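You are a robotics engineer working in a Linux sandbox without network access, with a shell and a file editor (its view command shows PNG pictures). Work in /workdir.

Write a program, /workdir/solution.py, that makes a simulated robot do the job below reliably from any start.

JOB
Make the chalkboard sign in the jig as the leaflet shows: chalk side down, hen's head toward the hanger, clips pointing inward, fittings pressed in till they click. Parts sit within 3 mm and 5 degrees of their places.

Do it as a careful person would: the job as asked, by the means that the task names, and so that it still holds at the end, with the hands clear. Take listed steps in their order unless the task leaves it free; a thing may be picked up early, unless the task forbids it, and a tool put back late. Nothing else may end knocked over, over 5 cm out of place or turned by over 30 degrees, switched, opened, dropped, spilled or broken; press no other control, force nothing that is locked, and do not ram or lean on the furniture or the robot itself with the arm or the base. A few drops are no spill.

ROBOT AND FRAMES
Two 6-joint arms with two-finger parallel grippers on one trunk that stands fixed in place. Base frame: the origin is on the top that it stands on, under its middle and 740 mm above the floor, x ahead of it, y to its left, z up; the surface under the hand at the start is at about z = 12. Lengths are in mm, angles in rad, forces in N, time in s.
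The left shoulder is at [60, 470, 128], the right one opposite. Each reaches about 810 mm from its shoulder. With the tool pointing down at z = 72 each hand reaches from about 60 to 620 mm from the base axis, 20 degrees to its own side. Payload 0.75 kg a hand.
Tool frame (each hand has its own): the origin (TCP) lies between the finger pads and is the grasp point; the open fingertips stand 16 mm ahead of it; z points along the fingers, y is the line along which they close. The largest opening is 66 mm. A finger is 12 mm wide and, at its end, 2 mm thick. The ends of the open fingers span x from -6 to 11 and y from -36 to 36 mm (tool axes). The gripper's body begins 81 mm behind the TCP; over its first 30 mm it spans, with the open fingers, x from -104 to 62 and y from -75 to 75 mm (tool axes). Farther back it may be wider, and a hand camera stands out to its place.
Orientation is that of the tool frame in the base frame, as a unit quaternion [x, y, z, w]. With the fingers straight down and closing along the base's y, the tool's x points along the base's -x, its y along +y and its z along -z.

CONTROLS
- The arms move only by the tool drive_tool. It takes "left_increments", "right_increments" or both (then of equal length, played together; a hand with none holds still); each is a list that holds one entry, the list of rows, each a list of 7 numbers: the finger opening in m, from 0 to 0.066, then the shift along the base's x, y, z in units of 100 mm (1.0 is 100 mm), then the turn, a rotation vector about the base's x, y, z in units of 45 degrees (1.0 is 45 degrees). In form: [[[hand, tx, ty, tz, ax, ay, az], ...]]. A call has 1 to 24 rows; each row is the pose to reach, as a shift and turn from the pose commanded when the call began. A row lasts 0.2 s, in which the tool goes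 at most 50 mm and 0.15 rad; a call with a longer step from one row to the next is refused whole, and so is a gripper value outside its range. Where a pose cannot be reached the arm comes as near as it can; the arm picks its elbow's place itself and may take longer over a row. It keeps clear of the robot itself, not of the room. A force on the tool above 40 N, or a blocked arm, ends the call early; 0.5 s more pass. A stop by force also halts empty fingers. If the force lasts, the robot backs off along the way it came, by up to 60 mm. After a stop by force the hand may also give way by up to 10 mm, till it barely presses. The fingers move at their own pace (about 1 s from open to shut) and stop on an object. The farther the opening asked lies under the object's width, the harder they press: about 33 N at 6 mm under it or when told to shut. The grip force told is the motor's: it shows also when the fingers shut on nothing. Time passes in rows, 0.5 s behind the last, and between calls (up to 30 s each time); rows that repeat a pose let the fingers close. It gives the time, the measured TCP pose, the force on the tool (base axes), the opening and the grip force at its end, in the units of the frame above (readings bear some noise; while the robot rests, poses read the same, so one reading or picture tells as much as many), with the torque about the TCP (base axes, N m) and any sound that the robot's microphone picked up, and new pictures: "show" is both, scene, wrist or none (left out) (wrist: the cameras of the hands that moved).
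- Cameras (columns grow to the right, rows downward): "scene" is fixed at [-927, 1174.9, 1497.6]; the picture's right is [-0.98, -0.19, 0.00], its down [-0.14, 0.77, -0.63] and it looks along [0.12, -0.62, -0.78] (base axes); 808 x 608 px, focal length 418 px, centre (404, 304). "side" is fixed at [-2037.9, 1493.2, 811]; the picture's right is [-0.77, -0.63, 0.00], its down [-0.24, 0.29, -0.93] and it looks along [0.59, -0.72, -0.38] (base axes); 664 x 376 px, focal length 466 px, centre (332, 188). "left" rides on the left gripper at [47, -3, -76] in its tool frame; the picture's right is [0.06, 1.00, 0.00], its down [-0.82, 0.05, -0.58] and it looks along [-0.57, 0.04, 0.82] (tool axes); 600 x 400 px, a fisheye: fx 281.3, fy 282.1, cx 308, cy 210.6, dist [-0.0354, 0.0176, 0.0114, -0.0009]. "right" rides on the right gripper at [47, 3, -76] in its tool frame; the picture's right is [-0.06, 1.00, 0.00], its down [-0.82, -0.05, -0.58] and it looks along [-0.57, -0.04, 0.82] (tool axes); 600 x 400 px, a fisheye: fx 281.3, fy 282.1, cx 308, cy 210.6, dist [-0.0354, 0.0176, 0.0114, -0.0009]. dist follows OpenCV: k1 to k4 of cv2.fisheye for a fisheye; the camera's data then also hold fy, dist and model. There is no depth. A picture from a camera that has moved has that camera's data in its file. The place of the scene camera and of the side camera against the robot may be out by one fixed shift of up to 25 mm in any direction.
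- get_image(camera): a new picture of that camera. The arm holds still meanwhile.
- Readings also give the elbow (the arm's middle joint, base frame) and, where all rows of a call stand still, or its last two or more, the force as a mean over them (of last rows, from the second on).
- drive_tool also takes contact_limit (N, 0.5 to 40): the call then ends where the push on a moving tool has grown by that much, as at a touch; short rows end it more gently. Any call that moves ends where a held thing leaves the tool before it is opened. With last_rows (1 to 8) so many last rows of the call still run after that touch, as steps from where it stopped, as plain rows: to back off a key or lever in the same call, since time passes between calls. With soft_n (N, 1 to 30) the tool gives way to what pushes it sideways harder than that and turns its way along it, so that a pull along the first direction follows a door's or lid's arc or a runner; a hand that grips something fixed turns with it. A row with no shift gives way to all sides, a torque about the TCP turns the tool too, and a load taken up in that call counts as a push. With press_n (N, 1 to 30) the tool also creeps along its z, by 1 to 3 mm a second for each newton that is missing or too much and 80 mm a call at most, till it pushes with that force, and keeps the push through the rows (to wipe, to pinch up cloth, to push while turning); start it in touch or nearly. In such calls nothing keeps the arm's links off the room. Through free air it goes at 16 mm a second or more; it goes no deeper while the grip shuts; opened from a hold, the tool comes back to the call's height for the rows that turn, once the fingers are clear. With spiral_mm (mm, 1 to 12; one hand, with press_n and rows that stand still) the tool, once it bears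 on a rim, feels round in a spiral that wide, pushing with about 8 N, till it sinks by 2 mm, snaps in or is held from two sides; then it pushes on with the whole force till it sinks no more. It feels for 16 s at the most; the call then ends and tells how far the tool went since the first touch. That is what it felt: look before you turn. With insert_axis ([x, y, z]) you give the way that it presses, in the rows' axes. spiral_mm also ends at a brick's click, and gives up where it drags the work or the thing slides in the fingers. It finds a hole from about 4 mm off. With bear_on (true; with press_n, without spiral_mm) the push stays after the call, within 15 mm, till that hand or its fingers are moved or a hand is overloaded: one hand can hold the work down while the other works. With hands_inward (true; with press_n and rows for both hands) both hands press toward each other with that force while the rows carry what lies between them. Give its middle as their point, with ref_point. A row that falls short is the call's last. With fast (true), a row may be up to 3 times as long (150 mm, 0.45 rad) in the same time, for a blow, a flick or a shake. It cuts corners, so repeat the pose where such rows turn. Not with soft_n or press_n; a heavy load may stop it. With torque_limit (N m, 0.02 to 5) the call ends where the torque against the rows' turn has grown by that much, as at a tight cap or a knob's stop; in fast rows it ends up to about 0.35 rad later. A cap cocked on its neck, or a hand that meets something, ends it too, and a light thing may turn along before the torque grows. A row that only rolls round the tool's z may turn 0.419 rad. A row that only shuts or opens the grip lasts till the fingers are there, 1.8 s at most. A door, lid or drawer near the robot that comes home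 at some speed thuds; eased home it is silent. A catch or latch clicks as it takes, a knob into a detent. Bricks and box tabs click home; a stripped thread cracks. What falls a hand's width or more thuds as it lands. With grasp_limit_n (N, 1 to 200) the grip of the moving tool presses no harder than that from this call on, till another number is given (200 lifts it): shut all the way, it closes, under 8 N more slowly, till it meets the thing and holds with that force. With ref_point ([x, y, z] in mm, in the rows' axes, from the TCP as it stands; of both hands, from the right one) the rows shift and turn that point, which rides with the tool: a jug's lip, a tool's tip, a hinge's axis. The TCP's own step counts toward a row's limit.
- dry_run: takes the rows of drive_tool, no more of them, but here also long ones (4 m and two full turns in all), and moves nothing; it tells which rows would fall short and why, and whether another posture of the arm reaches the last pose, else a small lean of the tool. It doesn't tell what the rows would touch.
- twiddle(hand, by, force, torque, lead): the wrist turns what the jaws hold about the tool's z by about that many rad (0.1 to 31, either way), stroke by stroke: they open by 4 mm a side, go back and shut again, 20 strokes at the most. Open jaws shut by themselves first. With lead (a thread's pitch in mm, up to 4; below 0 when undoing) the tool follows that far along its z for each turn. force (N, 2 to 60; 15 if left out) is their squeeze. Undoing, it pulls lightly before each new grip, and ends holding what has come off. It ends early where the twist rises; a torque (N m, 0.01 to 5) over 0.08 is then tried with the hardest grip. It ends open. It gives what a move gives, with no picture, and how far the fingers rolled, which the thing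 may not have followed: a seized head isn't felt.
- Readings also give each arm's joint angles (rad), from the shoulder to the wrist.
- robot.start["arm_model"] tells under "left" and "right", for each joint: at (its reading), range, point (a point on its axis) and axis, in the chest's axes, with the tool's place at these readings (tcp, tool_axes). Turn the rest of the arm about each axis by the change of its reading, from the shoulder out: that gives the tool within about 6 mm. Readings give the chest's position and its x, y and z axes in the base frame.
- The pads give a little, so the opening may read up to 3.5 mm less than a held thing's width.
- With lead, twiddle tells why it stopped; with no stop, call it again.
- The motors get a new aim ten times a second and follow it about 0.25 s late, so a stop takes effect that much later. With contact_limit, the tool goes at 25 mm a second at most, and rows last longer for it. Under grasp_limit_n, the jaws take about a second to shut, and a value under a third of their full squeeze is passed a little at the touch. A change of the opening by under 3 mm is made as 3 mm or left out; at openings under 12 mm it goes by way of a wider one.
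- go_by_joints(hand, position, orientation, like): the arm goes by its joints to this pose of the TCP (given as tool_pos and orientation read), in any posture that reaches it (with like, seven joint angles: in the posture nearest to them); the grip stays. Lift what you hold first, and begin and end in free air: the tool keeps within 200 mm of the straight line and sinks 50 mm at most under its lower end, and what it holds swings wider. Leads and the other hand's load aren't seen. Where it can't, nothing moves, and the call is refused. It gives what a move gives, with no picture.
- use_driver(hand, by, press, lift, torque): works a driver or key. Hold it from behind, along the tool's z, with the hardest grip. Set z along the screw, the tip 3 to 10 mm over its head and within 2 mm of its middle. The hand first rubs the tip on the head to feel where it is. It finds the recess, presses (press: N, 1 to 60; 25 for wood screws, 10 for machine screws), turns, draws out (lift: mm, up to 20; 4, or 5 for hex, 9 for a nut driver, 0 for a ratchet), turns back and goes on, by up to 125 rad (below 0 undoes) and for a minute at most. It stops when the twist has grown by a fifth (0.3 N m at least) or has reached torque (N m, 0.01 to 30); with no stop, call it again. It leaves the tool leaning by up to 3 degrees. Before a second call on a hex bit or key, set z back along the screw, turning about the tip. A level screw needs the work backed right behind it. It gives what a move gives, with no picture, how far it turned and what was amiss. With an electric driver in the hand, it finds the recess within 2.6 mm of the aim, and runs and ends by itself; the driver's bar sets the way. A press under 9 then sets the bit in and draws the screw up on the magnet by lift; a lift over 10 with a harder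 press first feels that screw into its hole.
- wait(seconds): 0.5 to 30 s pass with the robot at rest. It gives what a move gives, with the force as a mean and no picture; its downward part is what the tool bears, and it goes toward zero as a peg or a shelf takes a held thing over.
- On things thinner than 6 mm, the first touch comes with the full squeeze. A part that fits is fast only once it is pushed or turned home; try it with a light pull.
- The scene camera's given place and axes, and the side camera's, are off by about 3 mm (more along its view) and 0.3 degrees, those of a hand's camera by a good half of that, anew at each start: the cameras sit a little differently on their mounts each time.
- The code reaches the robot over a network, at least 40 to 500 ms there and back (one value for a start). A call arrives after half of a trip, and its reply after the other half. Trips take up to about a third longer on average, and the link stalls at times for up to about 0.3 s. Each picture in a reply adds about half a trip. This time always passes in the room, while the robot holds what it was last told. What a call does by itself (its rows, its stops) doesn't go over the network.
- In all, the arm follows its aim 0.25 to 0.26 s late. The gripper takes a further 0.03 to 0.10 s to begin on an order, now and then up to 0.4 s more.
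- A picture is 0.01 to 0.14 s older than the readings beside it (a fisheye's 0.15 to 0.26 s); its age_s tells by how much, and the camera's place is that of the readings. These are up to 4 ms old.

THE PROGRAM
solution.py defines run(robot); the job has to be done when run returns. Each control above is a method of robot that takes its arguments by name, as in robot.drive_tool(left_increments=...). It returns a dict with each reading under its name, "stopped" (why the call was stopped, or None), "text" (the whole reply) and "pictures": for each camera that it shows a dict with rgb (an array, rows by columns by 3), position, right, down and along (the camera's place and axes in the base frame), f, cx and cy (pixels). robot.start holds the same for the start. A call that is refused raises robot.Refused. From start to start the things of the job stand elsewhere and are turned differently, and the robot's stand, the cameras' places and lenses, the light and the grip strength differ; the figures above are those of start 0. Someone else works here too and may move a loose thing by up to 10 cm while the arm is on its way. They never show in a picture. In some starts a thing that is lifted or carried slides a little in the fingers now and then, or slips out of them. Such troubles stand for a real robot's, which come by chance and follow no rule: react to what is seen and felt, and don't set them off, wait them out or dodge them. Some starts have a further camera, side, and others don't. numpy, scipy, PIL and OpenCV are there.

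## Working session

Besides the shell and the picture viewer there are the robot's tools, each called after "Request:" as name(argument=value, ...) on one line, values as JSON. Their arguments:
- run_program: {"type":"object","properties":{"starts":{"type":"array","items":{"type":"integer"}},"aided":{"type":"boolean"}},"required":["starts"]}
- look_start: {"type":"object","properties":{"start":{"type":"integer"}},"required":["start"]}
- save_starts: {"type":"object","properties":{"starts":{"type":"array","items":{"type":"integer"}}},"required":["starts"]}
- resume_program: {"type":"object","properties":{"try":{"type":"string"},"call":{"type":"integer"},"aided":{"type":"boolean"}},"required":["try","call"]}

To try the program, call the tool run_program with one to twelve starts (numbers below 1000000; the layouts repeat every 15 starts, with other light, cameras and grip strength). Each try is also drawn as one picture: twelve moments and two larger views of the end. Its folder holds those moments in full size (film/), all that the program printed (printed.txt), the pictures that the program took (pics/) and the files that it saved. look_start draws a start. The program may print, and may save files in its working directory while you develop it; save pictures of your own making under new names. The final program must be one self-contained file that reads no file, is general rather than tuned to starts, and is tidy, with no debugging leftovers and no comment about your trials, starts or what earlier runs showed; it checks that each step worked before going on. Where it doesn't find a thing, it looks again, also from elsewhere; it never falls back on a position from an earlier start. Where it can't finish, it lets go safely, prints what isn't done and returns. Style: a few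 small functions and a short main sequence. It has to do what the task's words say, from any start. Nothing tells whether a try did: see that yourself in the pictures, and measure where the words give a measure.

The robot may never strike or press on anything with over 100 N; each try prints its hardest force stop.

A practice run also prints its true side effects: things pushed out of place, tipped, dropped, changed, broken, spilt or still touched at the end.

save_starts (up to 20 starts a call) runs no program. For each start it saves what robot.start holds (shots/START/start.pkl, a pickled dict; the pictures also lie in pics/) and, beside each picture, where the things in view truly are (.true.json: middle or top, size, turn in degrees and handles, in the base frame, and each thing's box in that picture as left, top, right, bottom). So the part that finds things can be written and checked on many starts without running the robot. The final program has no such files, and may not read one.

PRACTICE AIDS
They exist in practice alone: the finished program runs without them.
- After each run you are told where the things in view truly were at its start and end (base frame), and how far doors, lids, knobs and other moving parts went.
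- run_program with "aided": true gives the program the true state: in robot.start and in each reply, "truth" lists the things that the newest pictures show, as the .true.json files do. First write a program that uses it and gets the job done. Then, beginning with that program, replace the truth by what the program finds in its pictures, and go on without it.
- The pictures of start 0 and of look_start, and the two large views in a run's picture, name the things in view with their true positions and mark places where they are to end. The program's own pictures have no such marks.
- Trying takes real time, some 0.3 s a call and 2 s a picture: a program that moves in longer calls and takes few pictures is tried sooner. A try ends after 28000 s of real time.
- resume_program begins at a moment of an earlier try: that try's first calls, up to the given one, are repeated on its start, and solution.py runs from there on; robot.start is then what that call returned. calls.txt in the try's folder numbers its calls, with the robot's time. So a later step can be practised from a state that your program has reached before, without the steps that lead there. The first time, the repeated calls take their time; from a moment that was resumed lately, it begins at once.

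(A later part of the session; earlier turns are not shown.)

View /workdir/runs/046_start62/film.png

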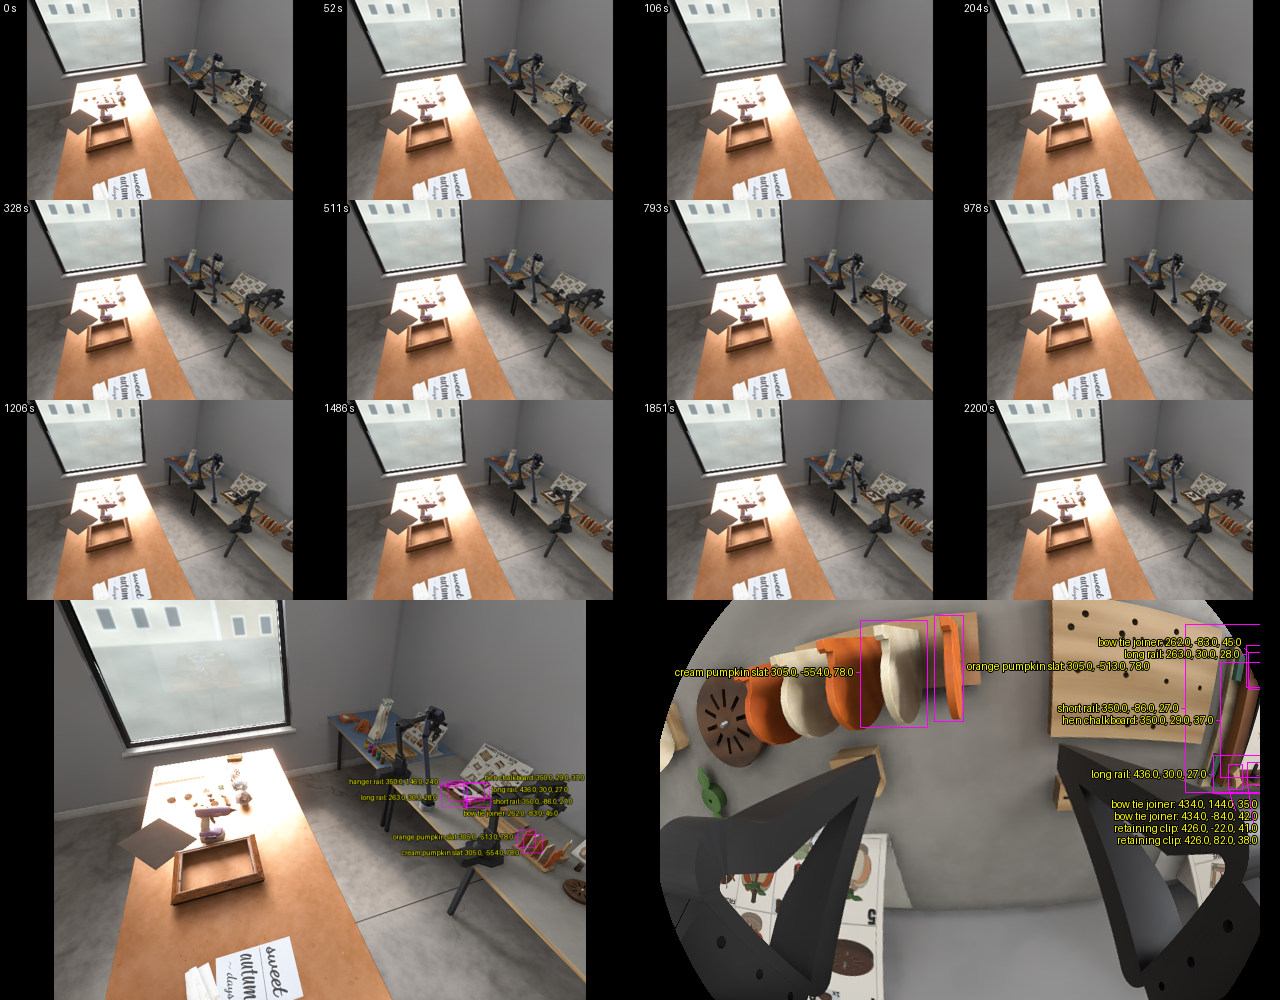

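```bash
cd /workdir && for s in 62 66 68; do echo == $s; ls runs/046_start$s/pics | grep -c png; ls runs/046_start$s/pics | tail -12; done; cat dev/mont.py; wc -l src/*; cat src/j_steps.py
```

```text
== 62
195
889_right.json
889_right.png
897_right.json
897_right.png
906_right.json
906_right.png
908_right.json
908_right.png
912_left.json
912_left.png
922_left.json
922_left.png
== 66
152
705_right.json
705_right.png
715_right.json
715_right.png
724_right.json
724_right.png
728_right.json
728_right.png
733_left.json
733_left.png
740_left.json
740_left.png
== 68
179
780_right.json
780_right.png
787_right.json
787_right.png
796_right.json
796_right.png
798_right.json
798_right.png
804_left.json
804_left.png
814_left.json
814_left.png
import sys
from PIL import Image, ImageDraw
def mont(files,out,cols=3,scale=1.0,rot=180,crop=None):
    ims=[]
    for f in files:
        im=Image.open(f).convert('RGB')
        if crop: im=im.crop(crop)
        im=im.rotate(rot); im=im.resize((int(im.width*scale),int(im.height*scale)),Image.BICUBIC)
        ImageDraw.Draw(im).text((3,3),f.split('/')[-1],fill=(255,255,0)); ims.append(im)
    w,h=ims[0].size; rows=(len(ims)+cols-1)//cols
    M=Image.new('RGB',(w*cols,h*rows))
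    for i,im in enumerate(ims): M.paste(im,((i%cols)*w,(i//cols)*h))
    M.save(out)
if __name__=='__main__':
    import argparse
    p=argparse.ArgumentParser(); p.add_argument('f',nargs='+'); p.add_argument('-o',default='v/a.png'); p.add_argument('-c',type=int,default=3); p.add_argument('-s',type=float,default=1); p.add_argument('-r',type=int,default=180); p.add_argument('-k',default=None)
    a=p.parse_args(); mont(a.f,a.o,a.c,a.s,a.r,tuple(map(int,a.k.split(','))) if a.k else None)
  126 src/a_geometry.py
  103 src/b_parts.py
   29 src/c_room.py
  176 src/d_camera.py
  266 src/e_arm.py
  230 src/f_survey.py
  148 src/g_fittings.py
  178 src/h_grips.py
  220 src/i_handling.py
  322 src/j_steps.py
 1798 total
# ---------------------------------------------------------------- fitting the parts

def lay_rail(arm, seat):
    """Lays a rail between the jig's blocks. It comes in from outside, past the mitres of its neighbours."""
    arm.travel(arm.tool_for(pose(38 * Z) @ seat))
    check_hold(arm)
    goal = arm.tool_for(seat @ pose((0, 0.3, -1.5)))
    arm.settle(pose(16.5 * Z) @ goal, 14 * Z - 8 * seat[:3, 1], 2)
    if arm.approach(goal, 16.5 * Z) > 1.5:
        arm.push(pose(-2 * Z) @ arm.tool(), -6 * Z)
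    debug('laid', gap(seat, arm.held) / np.repeat([1, DEG], 3), arm.read('contact_force'))
    let_go(arm)


def hand_over(giver, meeting, grip, target):
    """Holds a rail out to the other hand, which takes it by its holed side."""
    cell, taker = giver.cell, giver.other
    giver.travel(giver.tool_for(meeting))
    check_hold(giver)
    taker.errands = errands(taker, partial(lay_rail, taker, target), 3, target)
    with held_out(giver) as rail:
        take(cell, taker, rail, grip, SKEWS[0])
    taker.source = target
    cell.use(taker)


def vantage(arm, seat):
    """A pose over a seat from which the camera sees the holes past the fitting in the hand."""
    kind, shifts = arm.load.kind, box(range(-60, 11, 10), (-20, 0, 20), (-20, 0))
    tools = pose(32 * Z) @ arm.tool_for(seat) @ pose(shifts)
    rims = carry(seat, np.vstack([ring(x, y, 9, 0) for x, y, _ in PINS[kind]]))
    hand = Shape([*finger_points(arm.width, (-30, 16))] + [carry(arm.hold, solid) for solid in kind.shape.solids], 20)
    eye = arm.camera[:3, 3]
    hidden = [np.isfinite(hand.hit(eye, points - eye)).mean() for points in carry(inv(tools), rims)]
    joints, good = arm.reach(tools)
    room = arm.room(joints, arm.cell.relief(arm.load), arm.width, carry(arm.hold, kind.shape.points[::5]))
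    return tools[np.argmin(norm(shifts, axis=1) / 500 + hidden + np.array([9, 0.5, 0.1, 0])[room * good])]


def sight_holes(arm, seat):
    """Where the holes for the fitting in the hand are, and whether all of them show."""
    arm.travel(vantage(arm, seat))
    view, pins = check_hold(arm), carry(seat, PINS[arm.load.kind])
    holes, contrasts = map(np.array, zip(*(find_hole(view, pin) for pin in pins)))
    debug('holes', *(holes - pins)[:, :2], contrasts, 'pitch', norm(holes[0] - holes[-1]))
    seen = contrasts > 0.35
    return (holes, True) if seen.all() else (pins + (holes - pins)[seen].sum(0), False)


def close_mitre(arm, seat, holes, which):
    """Draws a rail to its neighbour by one pin of the joiner in the hand, with the other pin outside the frame."""
    outward = np.sign(np.cross(holes[which] - holes[1 - which], seat[:3, 3] - arm.cell.jig[:3, 3])[2])
    hook, along = seat @ spin(Z, outward * 12 * DEG), unit(holes[1 - which] - holes[which])
    hook = pose(holes[which] - carry(hook, PINS[JOINER][1 - which]) + 6 * Z) @ hook
    arm.approach(arm.tool_for(hook), 10 * Z)
    debug('hooked', gap(hook, arm.held) / np.repeat([1, DEG], 3), along, arm.read('contact_force'))
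    arm.push(pose((norm(holes[1] - holes[0]) - 23.7) * along) @ arm.tool(), 1.5 * along)
    debug('drawn', gap(hook, arm.held) / np.repeat([1, DEG], 3), along, arm.read('contact_force'))
    arm.relax()


def square_mitre(arm, turn):
    """Slides two rails along their mitre by turning the joiner that stands in their holes."""
    arm.glide(arm.tool_for(moved(arm.held, np.r_[0, 0, 0, -1.3 * turn])), 1)
    debug('squared', arm.read('contact_force'))


def press(arm, seat):
    """Presses a fitting down, harder and harder, till it clicks; tells whether it went into its holes."""
    for force in 8, 17, 24:
        if clicked(arm.cell, arm.load) or (force > 20 and arm.held[2, 3] > seat[2, 3] + 2.5):
            break
        with suppress(Trouble):
            arm.push(pose(min(seat[2, 3] - arm.held[2, 3], -1) * Z) @ arm.tool(), -force * Z)
        debug('press', force, gap(seat, arm.held) / np.repeat([1, DEG], 3), arm.read('contact_force'), arm.width)
    return clicked(arm.cell, arm.load) or arm.held[2, 3] < seat[2, 3] + 2.5


def feed(arm, seat, holes, attempt):
    """Lowers a fitting's pins into holes; tells whether it stands in them, ready to be pressed."""
    pins, joining = carry(seat, PINS[arm.load.kind]), arm.load.kind is JOINER
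    turn = np.cross(unit(pins[-1] - pins[0]), unit(holes[-1] - holes[0]))
    aim = moved(seat, np.r_[(holes - pins).mean(0), 0.8 * turn])
    if joining and norm(holes[1] - holes[0]) > 24.9 and attempt % 3 < 2:
        close_mitre(arm, seat, holes, attempt % 3)
        return False
    sunk = arm.approach(arm.tool_for(pose(4 * Z) @ aim)) < 3
    debug('fed', sunk, turn / DEG, gap(aim, arm.held) / np.repeat([1, DEG], 3), arm.read('contact_force'))
    if joining and sunk and norm(turn) > (2.5 + 0.5 * attempt) * DEG and not clicked(arm.cell, arm.load):
        square_mitre(arm, turn)
        return False
    return sunk


def grip_higher(arm, seat):
    """Lets a fitting right itself in its holes, and grips it anew with the fingertips well clear of the rail."""
    arm.relax()
    place = moved(seat, gap(seat, arm.held) * (1, 1, 0, 0, 0, 0))
    arm.grip(arm.width + 9)
    arm.approach(arm.tool_for(pose(4 * Z) @ place), within=0.9)
    arm.grip(0)
    arm.hold = inv(arm.tool()) @ place
    debug('regripped', arm.width, arm.read('contact_force'))


def plug(arm, seat):
    """Plugs the fitting in the hand in, looking anew after each miss.

    It is put back if it has slid in the fingers or does not go in; a joiner's rails are then checked again."""
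    cell, thing = arm.cell, arm.load
    for attempt, aside in enumerate([*np.zeros((4, 3)), *ring(0, 0, 0.9, 0, 4)]):
        holes, seen = sight_holes(arm, seat)
        slid = norm(gap(arm.first_hold, arm.hold)[:3]) > 1.3 + 0.1 * (len(thing.tried) + attempt)
        if slid or (attempt and not seen):
            break
        if (feed(arm, seat, holes + aside, attempt) and press(arm, seat)) or clicked(cell, thing):
            if not clicked(cell, thing):
                grip_higher(arm, seat)
                press(arm, seat)
            return let_go(arm)
        arm.glide(pose(22 * Z) @ arm.tool(), 4)
    for rail in cell.things:
        if thing.kind is JOINER and rail.kind in RAILS and norm(rail.middle - seat[:3, 3]) < 150:
            rail.fitted = False
    set_down(arm, arm.source)


def lay_board(arm, entry):
    """Sets the board's far edge into the rabbet, then lets its near edge down on the lower finger."""
    seat = entry @ inv(BOARD_ENTRY)
    ahead = seat[:3, 1]
    arm.travel(arm.tool_for(pose(35 * Z) @ entry))
    with held_out(arm) as board:
        examine(arm.cell, board)
    arm.hold = inv(arm.tool()) @ board.place
    back = 12 * Z - 12 * ahead
    arm.settle(arm.tool_for(pose(back) @ entry), back, 3)
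    arm.settle(arm.tool_for(pose(0.25 * back) @ entry), back, 0.8)
    arm.glide(pose(-0.4 * back) @ arm.tool(), 2)
    debug('board in', gap(entry, arm.held) / np.repeat([1, DEG], 3), arm.read('contact_force'))
    relief = arm.cell.relief(arm.load)
    arm.load.place, arm.load = seat, None
    arm.grip(40)
    arm.glide(finger_ramp(arm, arm.tool(), entry, relief)[0], 3)
    debug('board down', arm.read('contact_force'))
    arm.glide(pose(-18 * ahead) @ arm.tool(), 2)
    arm.glide(pose(40 * Z) @ arm.tool())


def slide_home(cell, thing, seat):
    """Draws the board or a rail toward its seat with the fingertips, by the corner or end that is farthest out."""
    points = box((-45, 45), (-70, 70), [2]) if thing.kind is BOARD else thing.kind.shape.holes[:2] * (0.7, 0, 1)
    errors = (carry(seat, points) - carry(thing.place, points)) * (1, 1, 0)
    worst = norm(errors, axis=1).argmax()
    drag(cell, carry(thing.place, points[worst]), errors[worst])


# ---------------------------------------------------------------- the job

PATIENCE = 3900  # seconds after which the job is given up


def survey(cell, height):
    """Finds the jig, the arms' errors, and everything on the table."""
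    cell.things = [thing for thing in cell.things if thing.kind in (TRUNK, ARM_BASE)] + [Thing(UNSEEN, pose())]
    for arm in cell.arms:
        views = sweep(cell, arm, height)
        arm.grey = table_grey(views)
        cell.views += views
    calibrate(cell)
    for arm in cell.arms[::-1]:
        cell.views += circle_jig(cell, arm, 5, (290, 340))
    calibrate(cell)
    cell.things.pop()
    find_bench(cell)
    for kind in LONG_RAIL, LONG_RAIL, SHORT_RAIL, SHORT_RAIL:
        find_large(cell, kind, cell.views, ON_TABLE, [17], 180)
    for kind in JOINER, HANGER, CLIP:
        cell.things += find_fittings(cell, kind, len(SEATS[kind]), cell.views, ON_TABLE)
    cell.views = []


def find_hen(cell):
    """Finds the hen's red head on the board: that side is to lie up, and the hanger goes to that end of the jig."""
    board = cell.loose(BOARD)[0]
    for _ in range(2):
        face = carry(board.place, box(range(-64, 65, 4), range(-92, 93, 4), [2]))[None]
        for view in look_round(cell, [carry(board.place, 90 * Z) - 30 * Z] * 3, 160):
            head = face[view.votes([face], 'scarlet', cell.things)[0] > 0.5]
            debug('hen', len(head), head.mean(0))
            if len(head) > 10 and carry(inv(board.place), view.camera[:3, 3])[2] > 0:
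                cell.jig = cell.jig @ spin(Z, np.pi * (head[:, 1].mean() < board.middle[1]))
                return
        board.place = board.place @ spin(Y, np.pi)
    raise Trouble('the hen is not in sight')


def get_bearings(cell):
    """Looks the table over, from another height each time, till all that the job starts from is known."""
    for height in 235, 265, 215:
        try:
            survey(cell, height)
            debug('CHECKPOINT', cell)
            return find_hen(cell)
        except Trouble as trouble:
            print(f'Looking again, as {trouble}.')
    raise Failure('the jig or the chalkboard cannot be made out')


def misfit(thing, seat):
    """How far a part lies off a seat at the most: across, and upward."""
    errors = carry(thing.place, thing.kind.shape.points) - carry(seat, thing.kind.shape.points)
    return norm(errors[:, :2], axis=1).max(), errors[:, 2].max()


def free_seats(cell, kind):
    taken = [thing.place for thing in cell.things if thing.kind is kind and thing.fitted]
    turns = (0, np.pi) if kind in (JOINER, HANGER, BOARD) else [0]
    seats = [cell.jig @ seat @ spin(Z, turn) for seat in SEATS[kind] for turn in turns]
    return [seat for seat in seats if all(norm(gap(seat, place)[:3]) > 20 for place in taken)]


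def errands(arm, errand, tries, refuge):
    """What an arm does for as long as it holds a part: a few tries at an errand, then it puts the part down."""
    return chain([errand] * tries, repeat(partial(set_down, arm, refuge)))


def turn_over(cell, rail, seats):
    """Tips a rail over that lies on its side; takes one up that lies on its holes, to pass it to the other hand."""
    if rail.place[2, 1] > 0.8:
        return drag(cell, carry(rail.place, np.array([0, 9, 33])), -40 * rail.place[:3, 2] * (1, 1, 0))
    move = plan_handover(cell, rail, seats)
    if not move:
        return draw_out(cell, rail)
    arm, grip, *onward = move
    arm.errands = errands(arm, partial(hand_over, arm, *onward), 3, rail.place)
    take(cell, arm, rail, grip, SKEWS[0])


def fetch(cell, thing, seats):
    """Takes a part up, for one of these seats or for a place where it can be gripped better."""
    goals = [seat @ BOARD_ENTRY for seat in seats] if thing.kind is BOARD else seats
    move = plan(cell, thing, goals)
    if not move and thing.kind is BOARD:
        raise Trouble('there is no way to grip the chalkboard')
    if not move:
        return draw_out(cell, thing)
    arm, grip, skew, target = move
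    put = plug if thing.kind in PINS else lay_board if thing.kind is BOARD else lay_rail
    errand = partial(put if any(target is goal for goal in goals) else set_down, arm, target)
    arm.errands = errands(arm, errand, 9 if thing.kind is BOARD else 3, thing.place)
    take(cell, arm, thing, grip, skew)


def unfinished(cell):
    """The kinds of parts that have free seats, in the leaflet's order."""
    return [kind for kind in SEATS if cell.jig is None or free_seats(cell, kind)]


def advance(cell, kind):
    """Looks at a loose part of a kind and does the next thing that it needs."""
    seats, thing = free_seats(cell, kind), pick_out(cell, kind)
    seat = min(seats, key=lambda seat: misfit(thing, seat))
    across, height = misfit(thing, seat)
    debug('misfit', across, height)
    joined = kind in RAILS and any(other.kind is JOINER and other.fitted and norm(other.middle - seat[:3, 3]) < 150
                                   for other in cell.things)
    if kind in PINS:
        thing.fitted = across < 3 and clicked(cell, thing)
    else:
        leeway = min(2.2 + 0.5 * len(thing.tried) + joined, 3.5)
        thing.fitted = across < leeway and height < (1.7 if kind is BOARD else 3)
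    if thing.fitted:
        return
    if (joined or kind is BOARD) and height < 25:
        slide_home(cell, thing, seat)
    elif kind in RAILS and thing.place[2, 2] < 0.6:
        turn_over(cell, thing, seats)
    else:
        fetch(cell, thing, [seat] if kind is BOARD else seats)


def assemble(cell):
    """Goes on with the first kind of part that is unfinished, till there is none."""
    for _ in range(180):
        if not unfinished(cell):
            return
        kind = unfinished(cell)[0]
        if cell.readings['time'] > PATIENCE:
            break
        step = next((next(arm.errands) for arm in cell.arms if arm.load), partial(advance, cell, kind))
        try:
            step()
        except Trouble as trouble:
            print(f'Trying the {kind.name} again: {trouble}.')
            debug('TROUBLE', trouble)
            with suppress(Trouble):
                back_off(cell)
        debug('CHECKPOINT', cell)
    raise Failure(f'a {kind.name} does not go into its place')


def clear_hands(cell):
    """Puts back what a hand still holds, and takes both hands away."""
    for arm in cell.arms:
        with suppress(Trouble):
            if arm.load:
                set_down(arm, arm.source)
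        with suppress(Trouble):
            if arm.load:
                let_go(arm)
            arm.travel(arm.rest)


def run(robot):
    cell = Cell(robot)
    try:
        get_bearings(cell)
        assemble(cell)
    except (Failure, ValueError) as failure:
        print(f"Not finished: {failure}. Still to be fitted: {', '.join(kind.name for kind in unfinished(cell))}.")
    clear_hands(cell)
```

```bash
cd /workdir && rm -f v/a.png && python3 dev/mont.py runs/046_start66/pics/740_left.png runs/046_start66/pics/715_right.png runs/046_start68/pics/814_left.png runs/046_start68/pics/787_right.png -c 2 -s 1.2 -r 0; ls runs/046_start62/pics | grep png | tr '\n' ' '; ls runs/046_start66/pics | grep png | tail -50 | tr '\n' ' '; echo; ls runs/046_start68/pics | grep png | tail -80 | tr '\n' ' '; cat runs/046_start62/pics/922_left.json; tail -5 runs/046_start62/calls.txt
```

```text
000_left.png 000_right.png 000_scene.png 000_side.png 004_left.png 006_left.png 009_left.png 011_left.png 014_left.png 016_left.png 019_left.png 021_left.png 025_left.png 027_left.png 030_left.png 034_right.png 036_right.png 039_right.png 041_right.png 044_right.png 046_right.png 049_right.png 051_right.png 055_right.png 057_right.png 060_right.png 066_right.png 068_right.png 071_right.png 075_right.png 078_right.png 083_left.png 089_left.png 091_left.png 093_left.png 096_left.png 101_right.png 103_right.png 106_right.png 111_left.png 113_left.png 115_left.png 118_left.png 122_left.png 124_left.png 127_left.png 129_left.png 131_left.png 133_left.png 136_left.png 138_left.png 140_left.png 142_left.png 145_left.png 147_left.png 155_left.png 165_left.png 167_left.png 170_left.png 172_left.png 174_left.png 176_left.png 180_left.png 191_left.png 204_left.png 206_left.png 208_left.png 211_left.png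 213_left.png 215_left.png 221_left.png 228_left.png 239_left.png 241_left.png 243_left.png 246_left.png 248_left.png 250_left.png 252_left.png 262_left.png 276_left.png 278_left.png 280_left.png 284_right.png 286_right.png 290_right.png 299_right.png 309_right.png 311_right.png 314_right.png 323_right.png 338_left.png 340_left.png 345_right.png 353_right.png 366_right.png 369_right.png 372_right.png 381_right.png 391_right.png 393_right.png 398_left.png 406_left.png 419_right.png 421_right.png 424_right.png 433_right.png 436_right.png 447_left.png 449_left.png 451_left.png 453_left.png 455_left.png 457_left.png 461_right.png 463_right.png 465_right.png 477_right.png 485_right.png 495_right.png 504_right.png 511_right.png 522_right.png 532_right.png 545_right.png 547_right.png 550_right.png 558_left.png 560_left.png 572_left.png 574_left.png 578_right.png 580_right.png 584_right.png 592_right.png 601_right.png 603_right.png 608_left.png 616_left.png 628_right.png 630_right.png 633_right.png 643_right.png 652_right.png 654_right.png 656_right.png 664_right.png 672_right.png 695_right.png 697_right.png 700_right.png 708_right.png 716_right.png 718_right.png 721_right.png 730_right.png 744_right.png 746_right.png 750_left.png 758_left.png 768_left.png 778_left.png 788_left.png 790_left.png 792_left.png 794_left.png 796_left.png 798_left.png 800_left.png 802_left.png 804_left.png 807_left.png 816_left.png 827_right.png 829_right.png 832_right.png 844_right.png 846_right.png 848_right.png 850_right.png 852_right.png 854_right.png 856_right.png 858_right.png 860_right.png 862_right.png 873_right.png 883_right.png 885_right.png 889_right.png 897_right.png 906_right.png 908_right.png 912_left.png 922_left.png 445_right.png 457_left.png 459_left.png 472_left.png 475_left.png 479_right.png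 482_right.png 485_right.png 493_right.png 501_right.png 503_right.png 506_right.png 514_right.png 527_right.png 529_right.png 532_right.png 540_right.png 548_right.png 550_right.png 555_left.png 563_left.png 575_right.png 577_right.png 579_right.png 588_right.png 597_right.png 599_right.png 604_left.png 613_left.png 625_right.png 627_right.png 629_right.png 635_right.png 643_right.png 646_right.png 649_right.png 656_right.png 664_right.png 666_right.png 670_left.png 679_left.png 687_left.png 700_right.png 702_right.png 705_right.png 715_right.png 724_right.png 728_right.png 733_left.png 740_left.png 
383_left.png 385_left.png 394_left.png 397_left.png 399_left.png 401_left.png 403_left.png 405_left.png 407_left.png 409_left.png 414_left.png 423_left.png 433_left.png 435_left.png 437_left.png 443_left.png 455_left.png 467_left.png 469_left.png 471_left.png 481_left.png 483_left.png 493_left.png 495_left.png 497_left.png 499_left.png 501_left.png 504_left.png 507_right.png 509_right.png 513_left.png 521_left.png 533_right.png 536_right.png 539_right.png 550_left.png 552_left.png 564_left.png 566_left.png 568_left.png 571_left.png 574_left.png 583_left.png 595_right.png 597_right.png 601_right.png 610_right.png 619_right.png 621_right.png 624_right.png 632_right.png 645_right.png 647_right.png 651_left.png 660_left.png 669_left.png 671_left.png 674_left.png 682_left.png 696_right.png 698_right.png 701_right.png 709_right.png 718_right.png 720_right.png 724_left.png 733_left.png 736_left.png 746_left.png 751_right.png 755_left.png 764_left.png 775_right.png 777_right.png 780_right.png 787_right.png 796_right.png 798_right.png 804_left.png 814_left.png {"position": [364.5, 179.0, 193.3], "right": [-0.9912, -0.0874, 0.0988], "down": [-0.1036, 0.9795, -0.1725], "along": [-0.0817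, -0.1813, -0.98], "f": 281.3, "cx": 308.0, "cy": 210.6, "fy": 282.1, "dist": [-0.0354, 0.0176, 0.0114, -0.0009], "model": "fisheye", "age_s": 0.234}863 2190.8 s drive_tool
864 2192.0 s drive_tool
865 2194.0 s drive_tool
866 2198.9 s drive_tool
867 2200.1 s drive_tool
```

View /workdir/v/a.png

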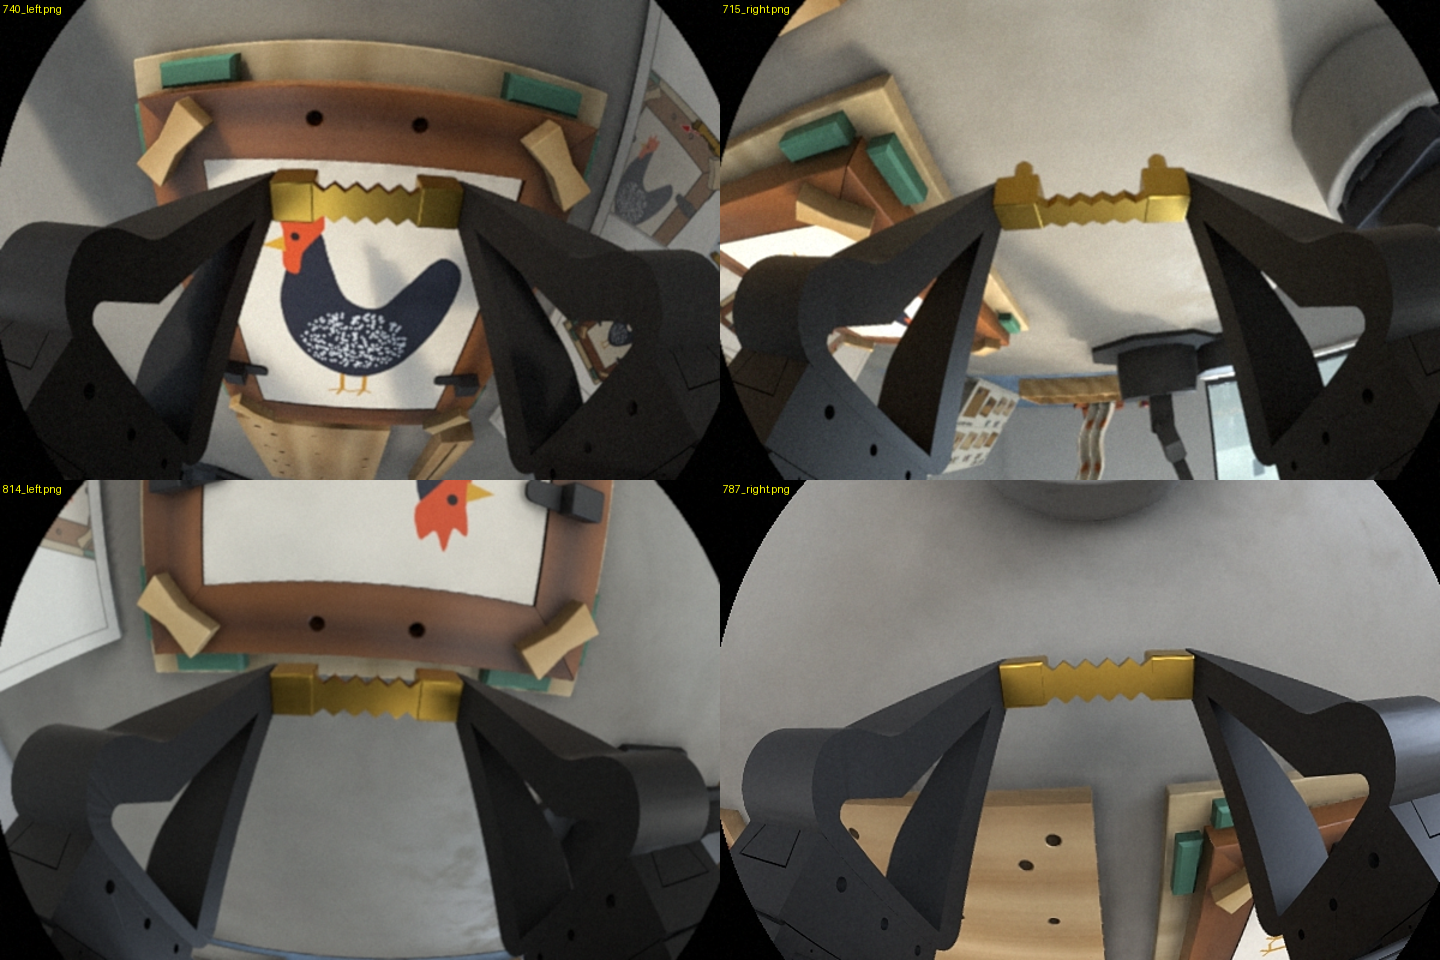

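```bash
cd /workdir && rm -f v/a.png v/b.png && python3 dev/mont.py runs/046_start66/pics/{724_right,728_right,733_left,687_left}.png runs/046_start68/pics/{796_right,798_right,804_left,764_left,751_right}.png -c 3 -s 0.9 -r 0; python3 dev/mont.py runs/046_start62/pics/{299_right,323_right,353_right,381_right,406_left,433_right,436_right,485_right,511_right,522_right,532_right,558_left}.png -c 3 -s 0.9 -r 0 -o v/b.png
```

```text
(no output)
```

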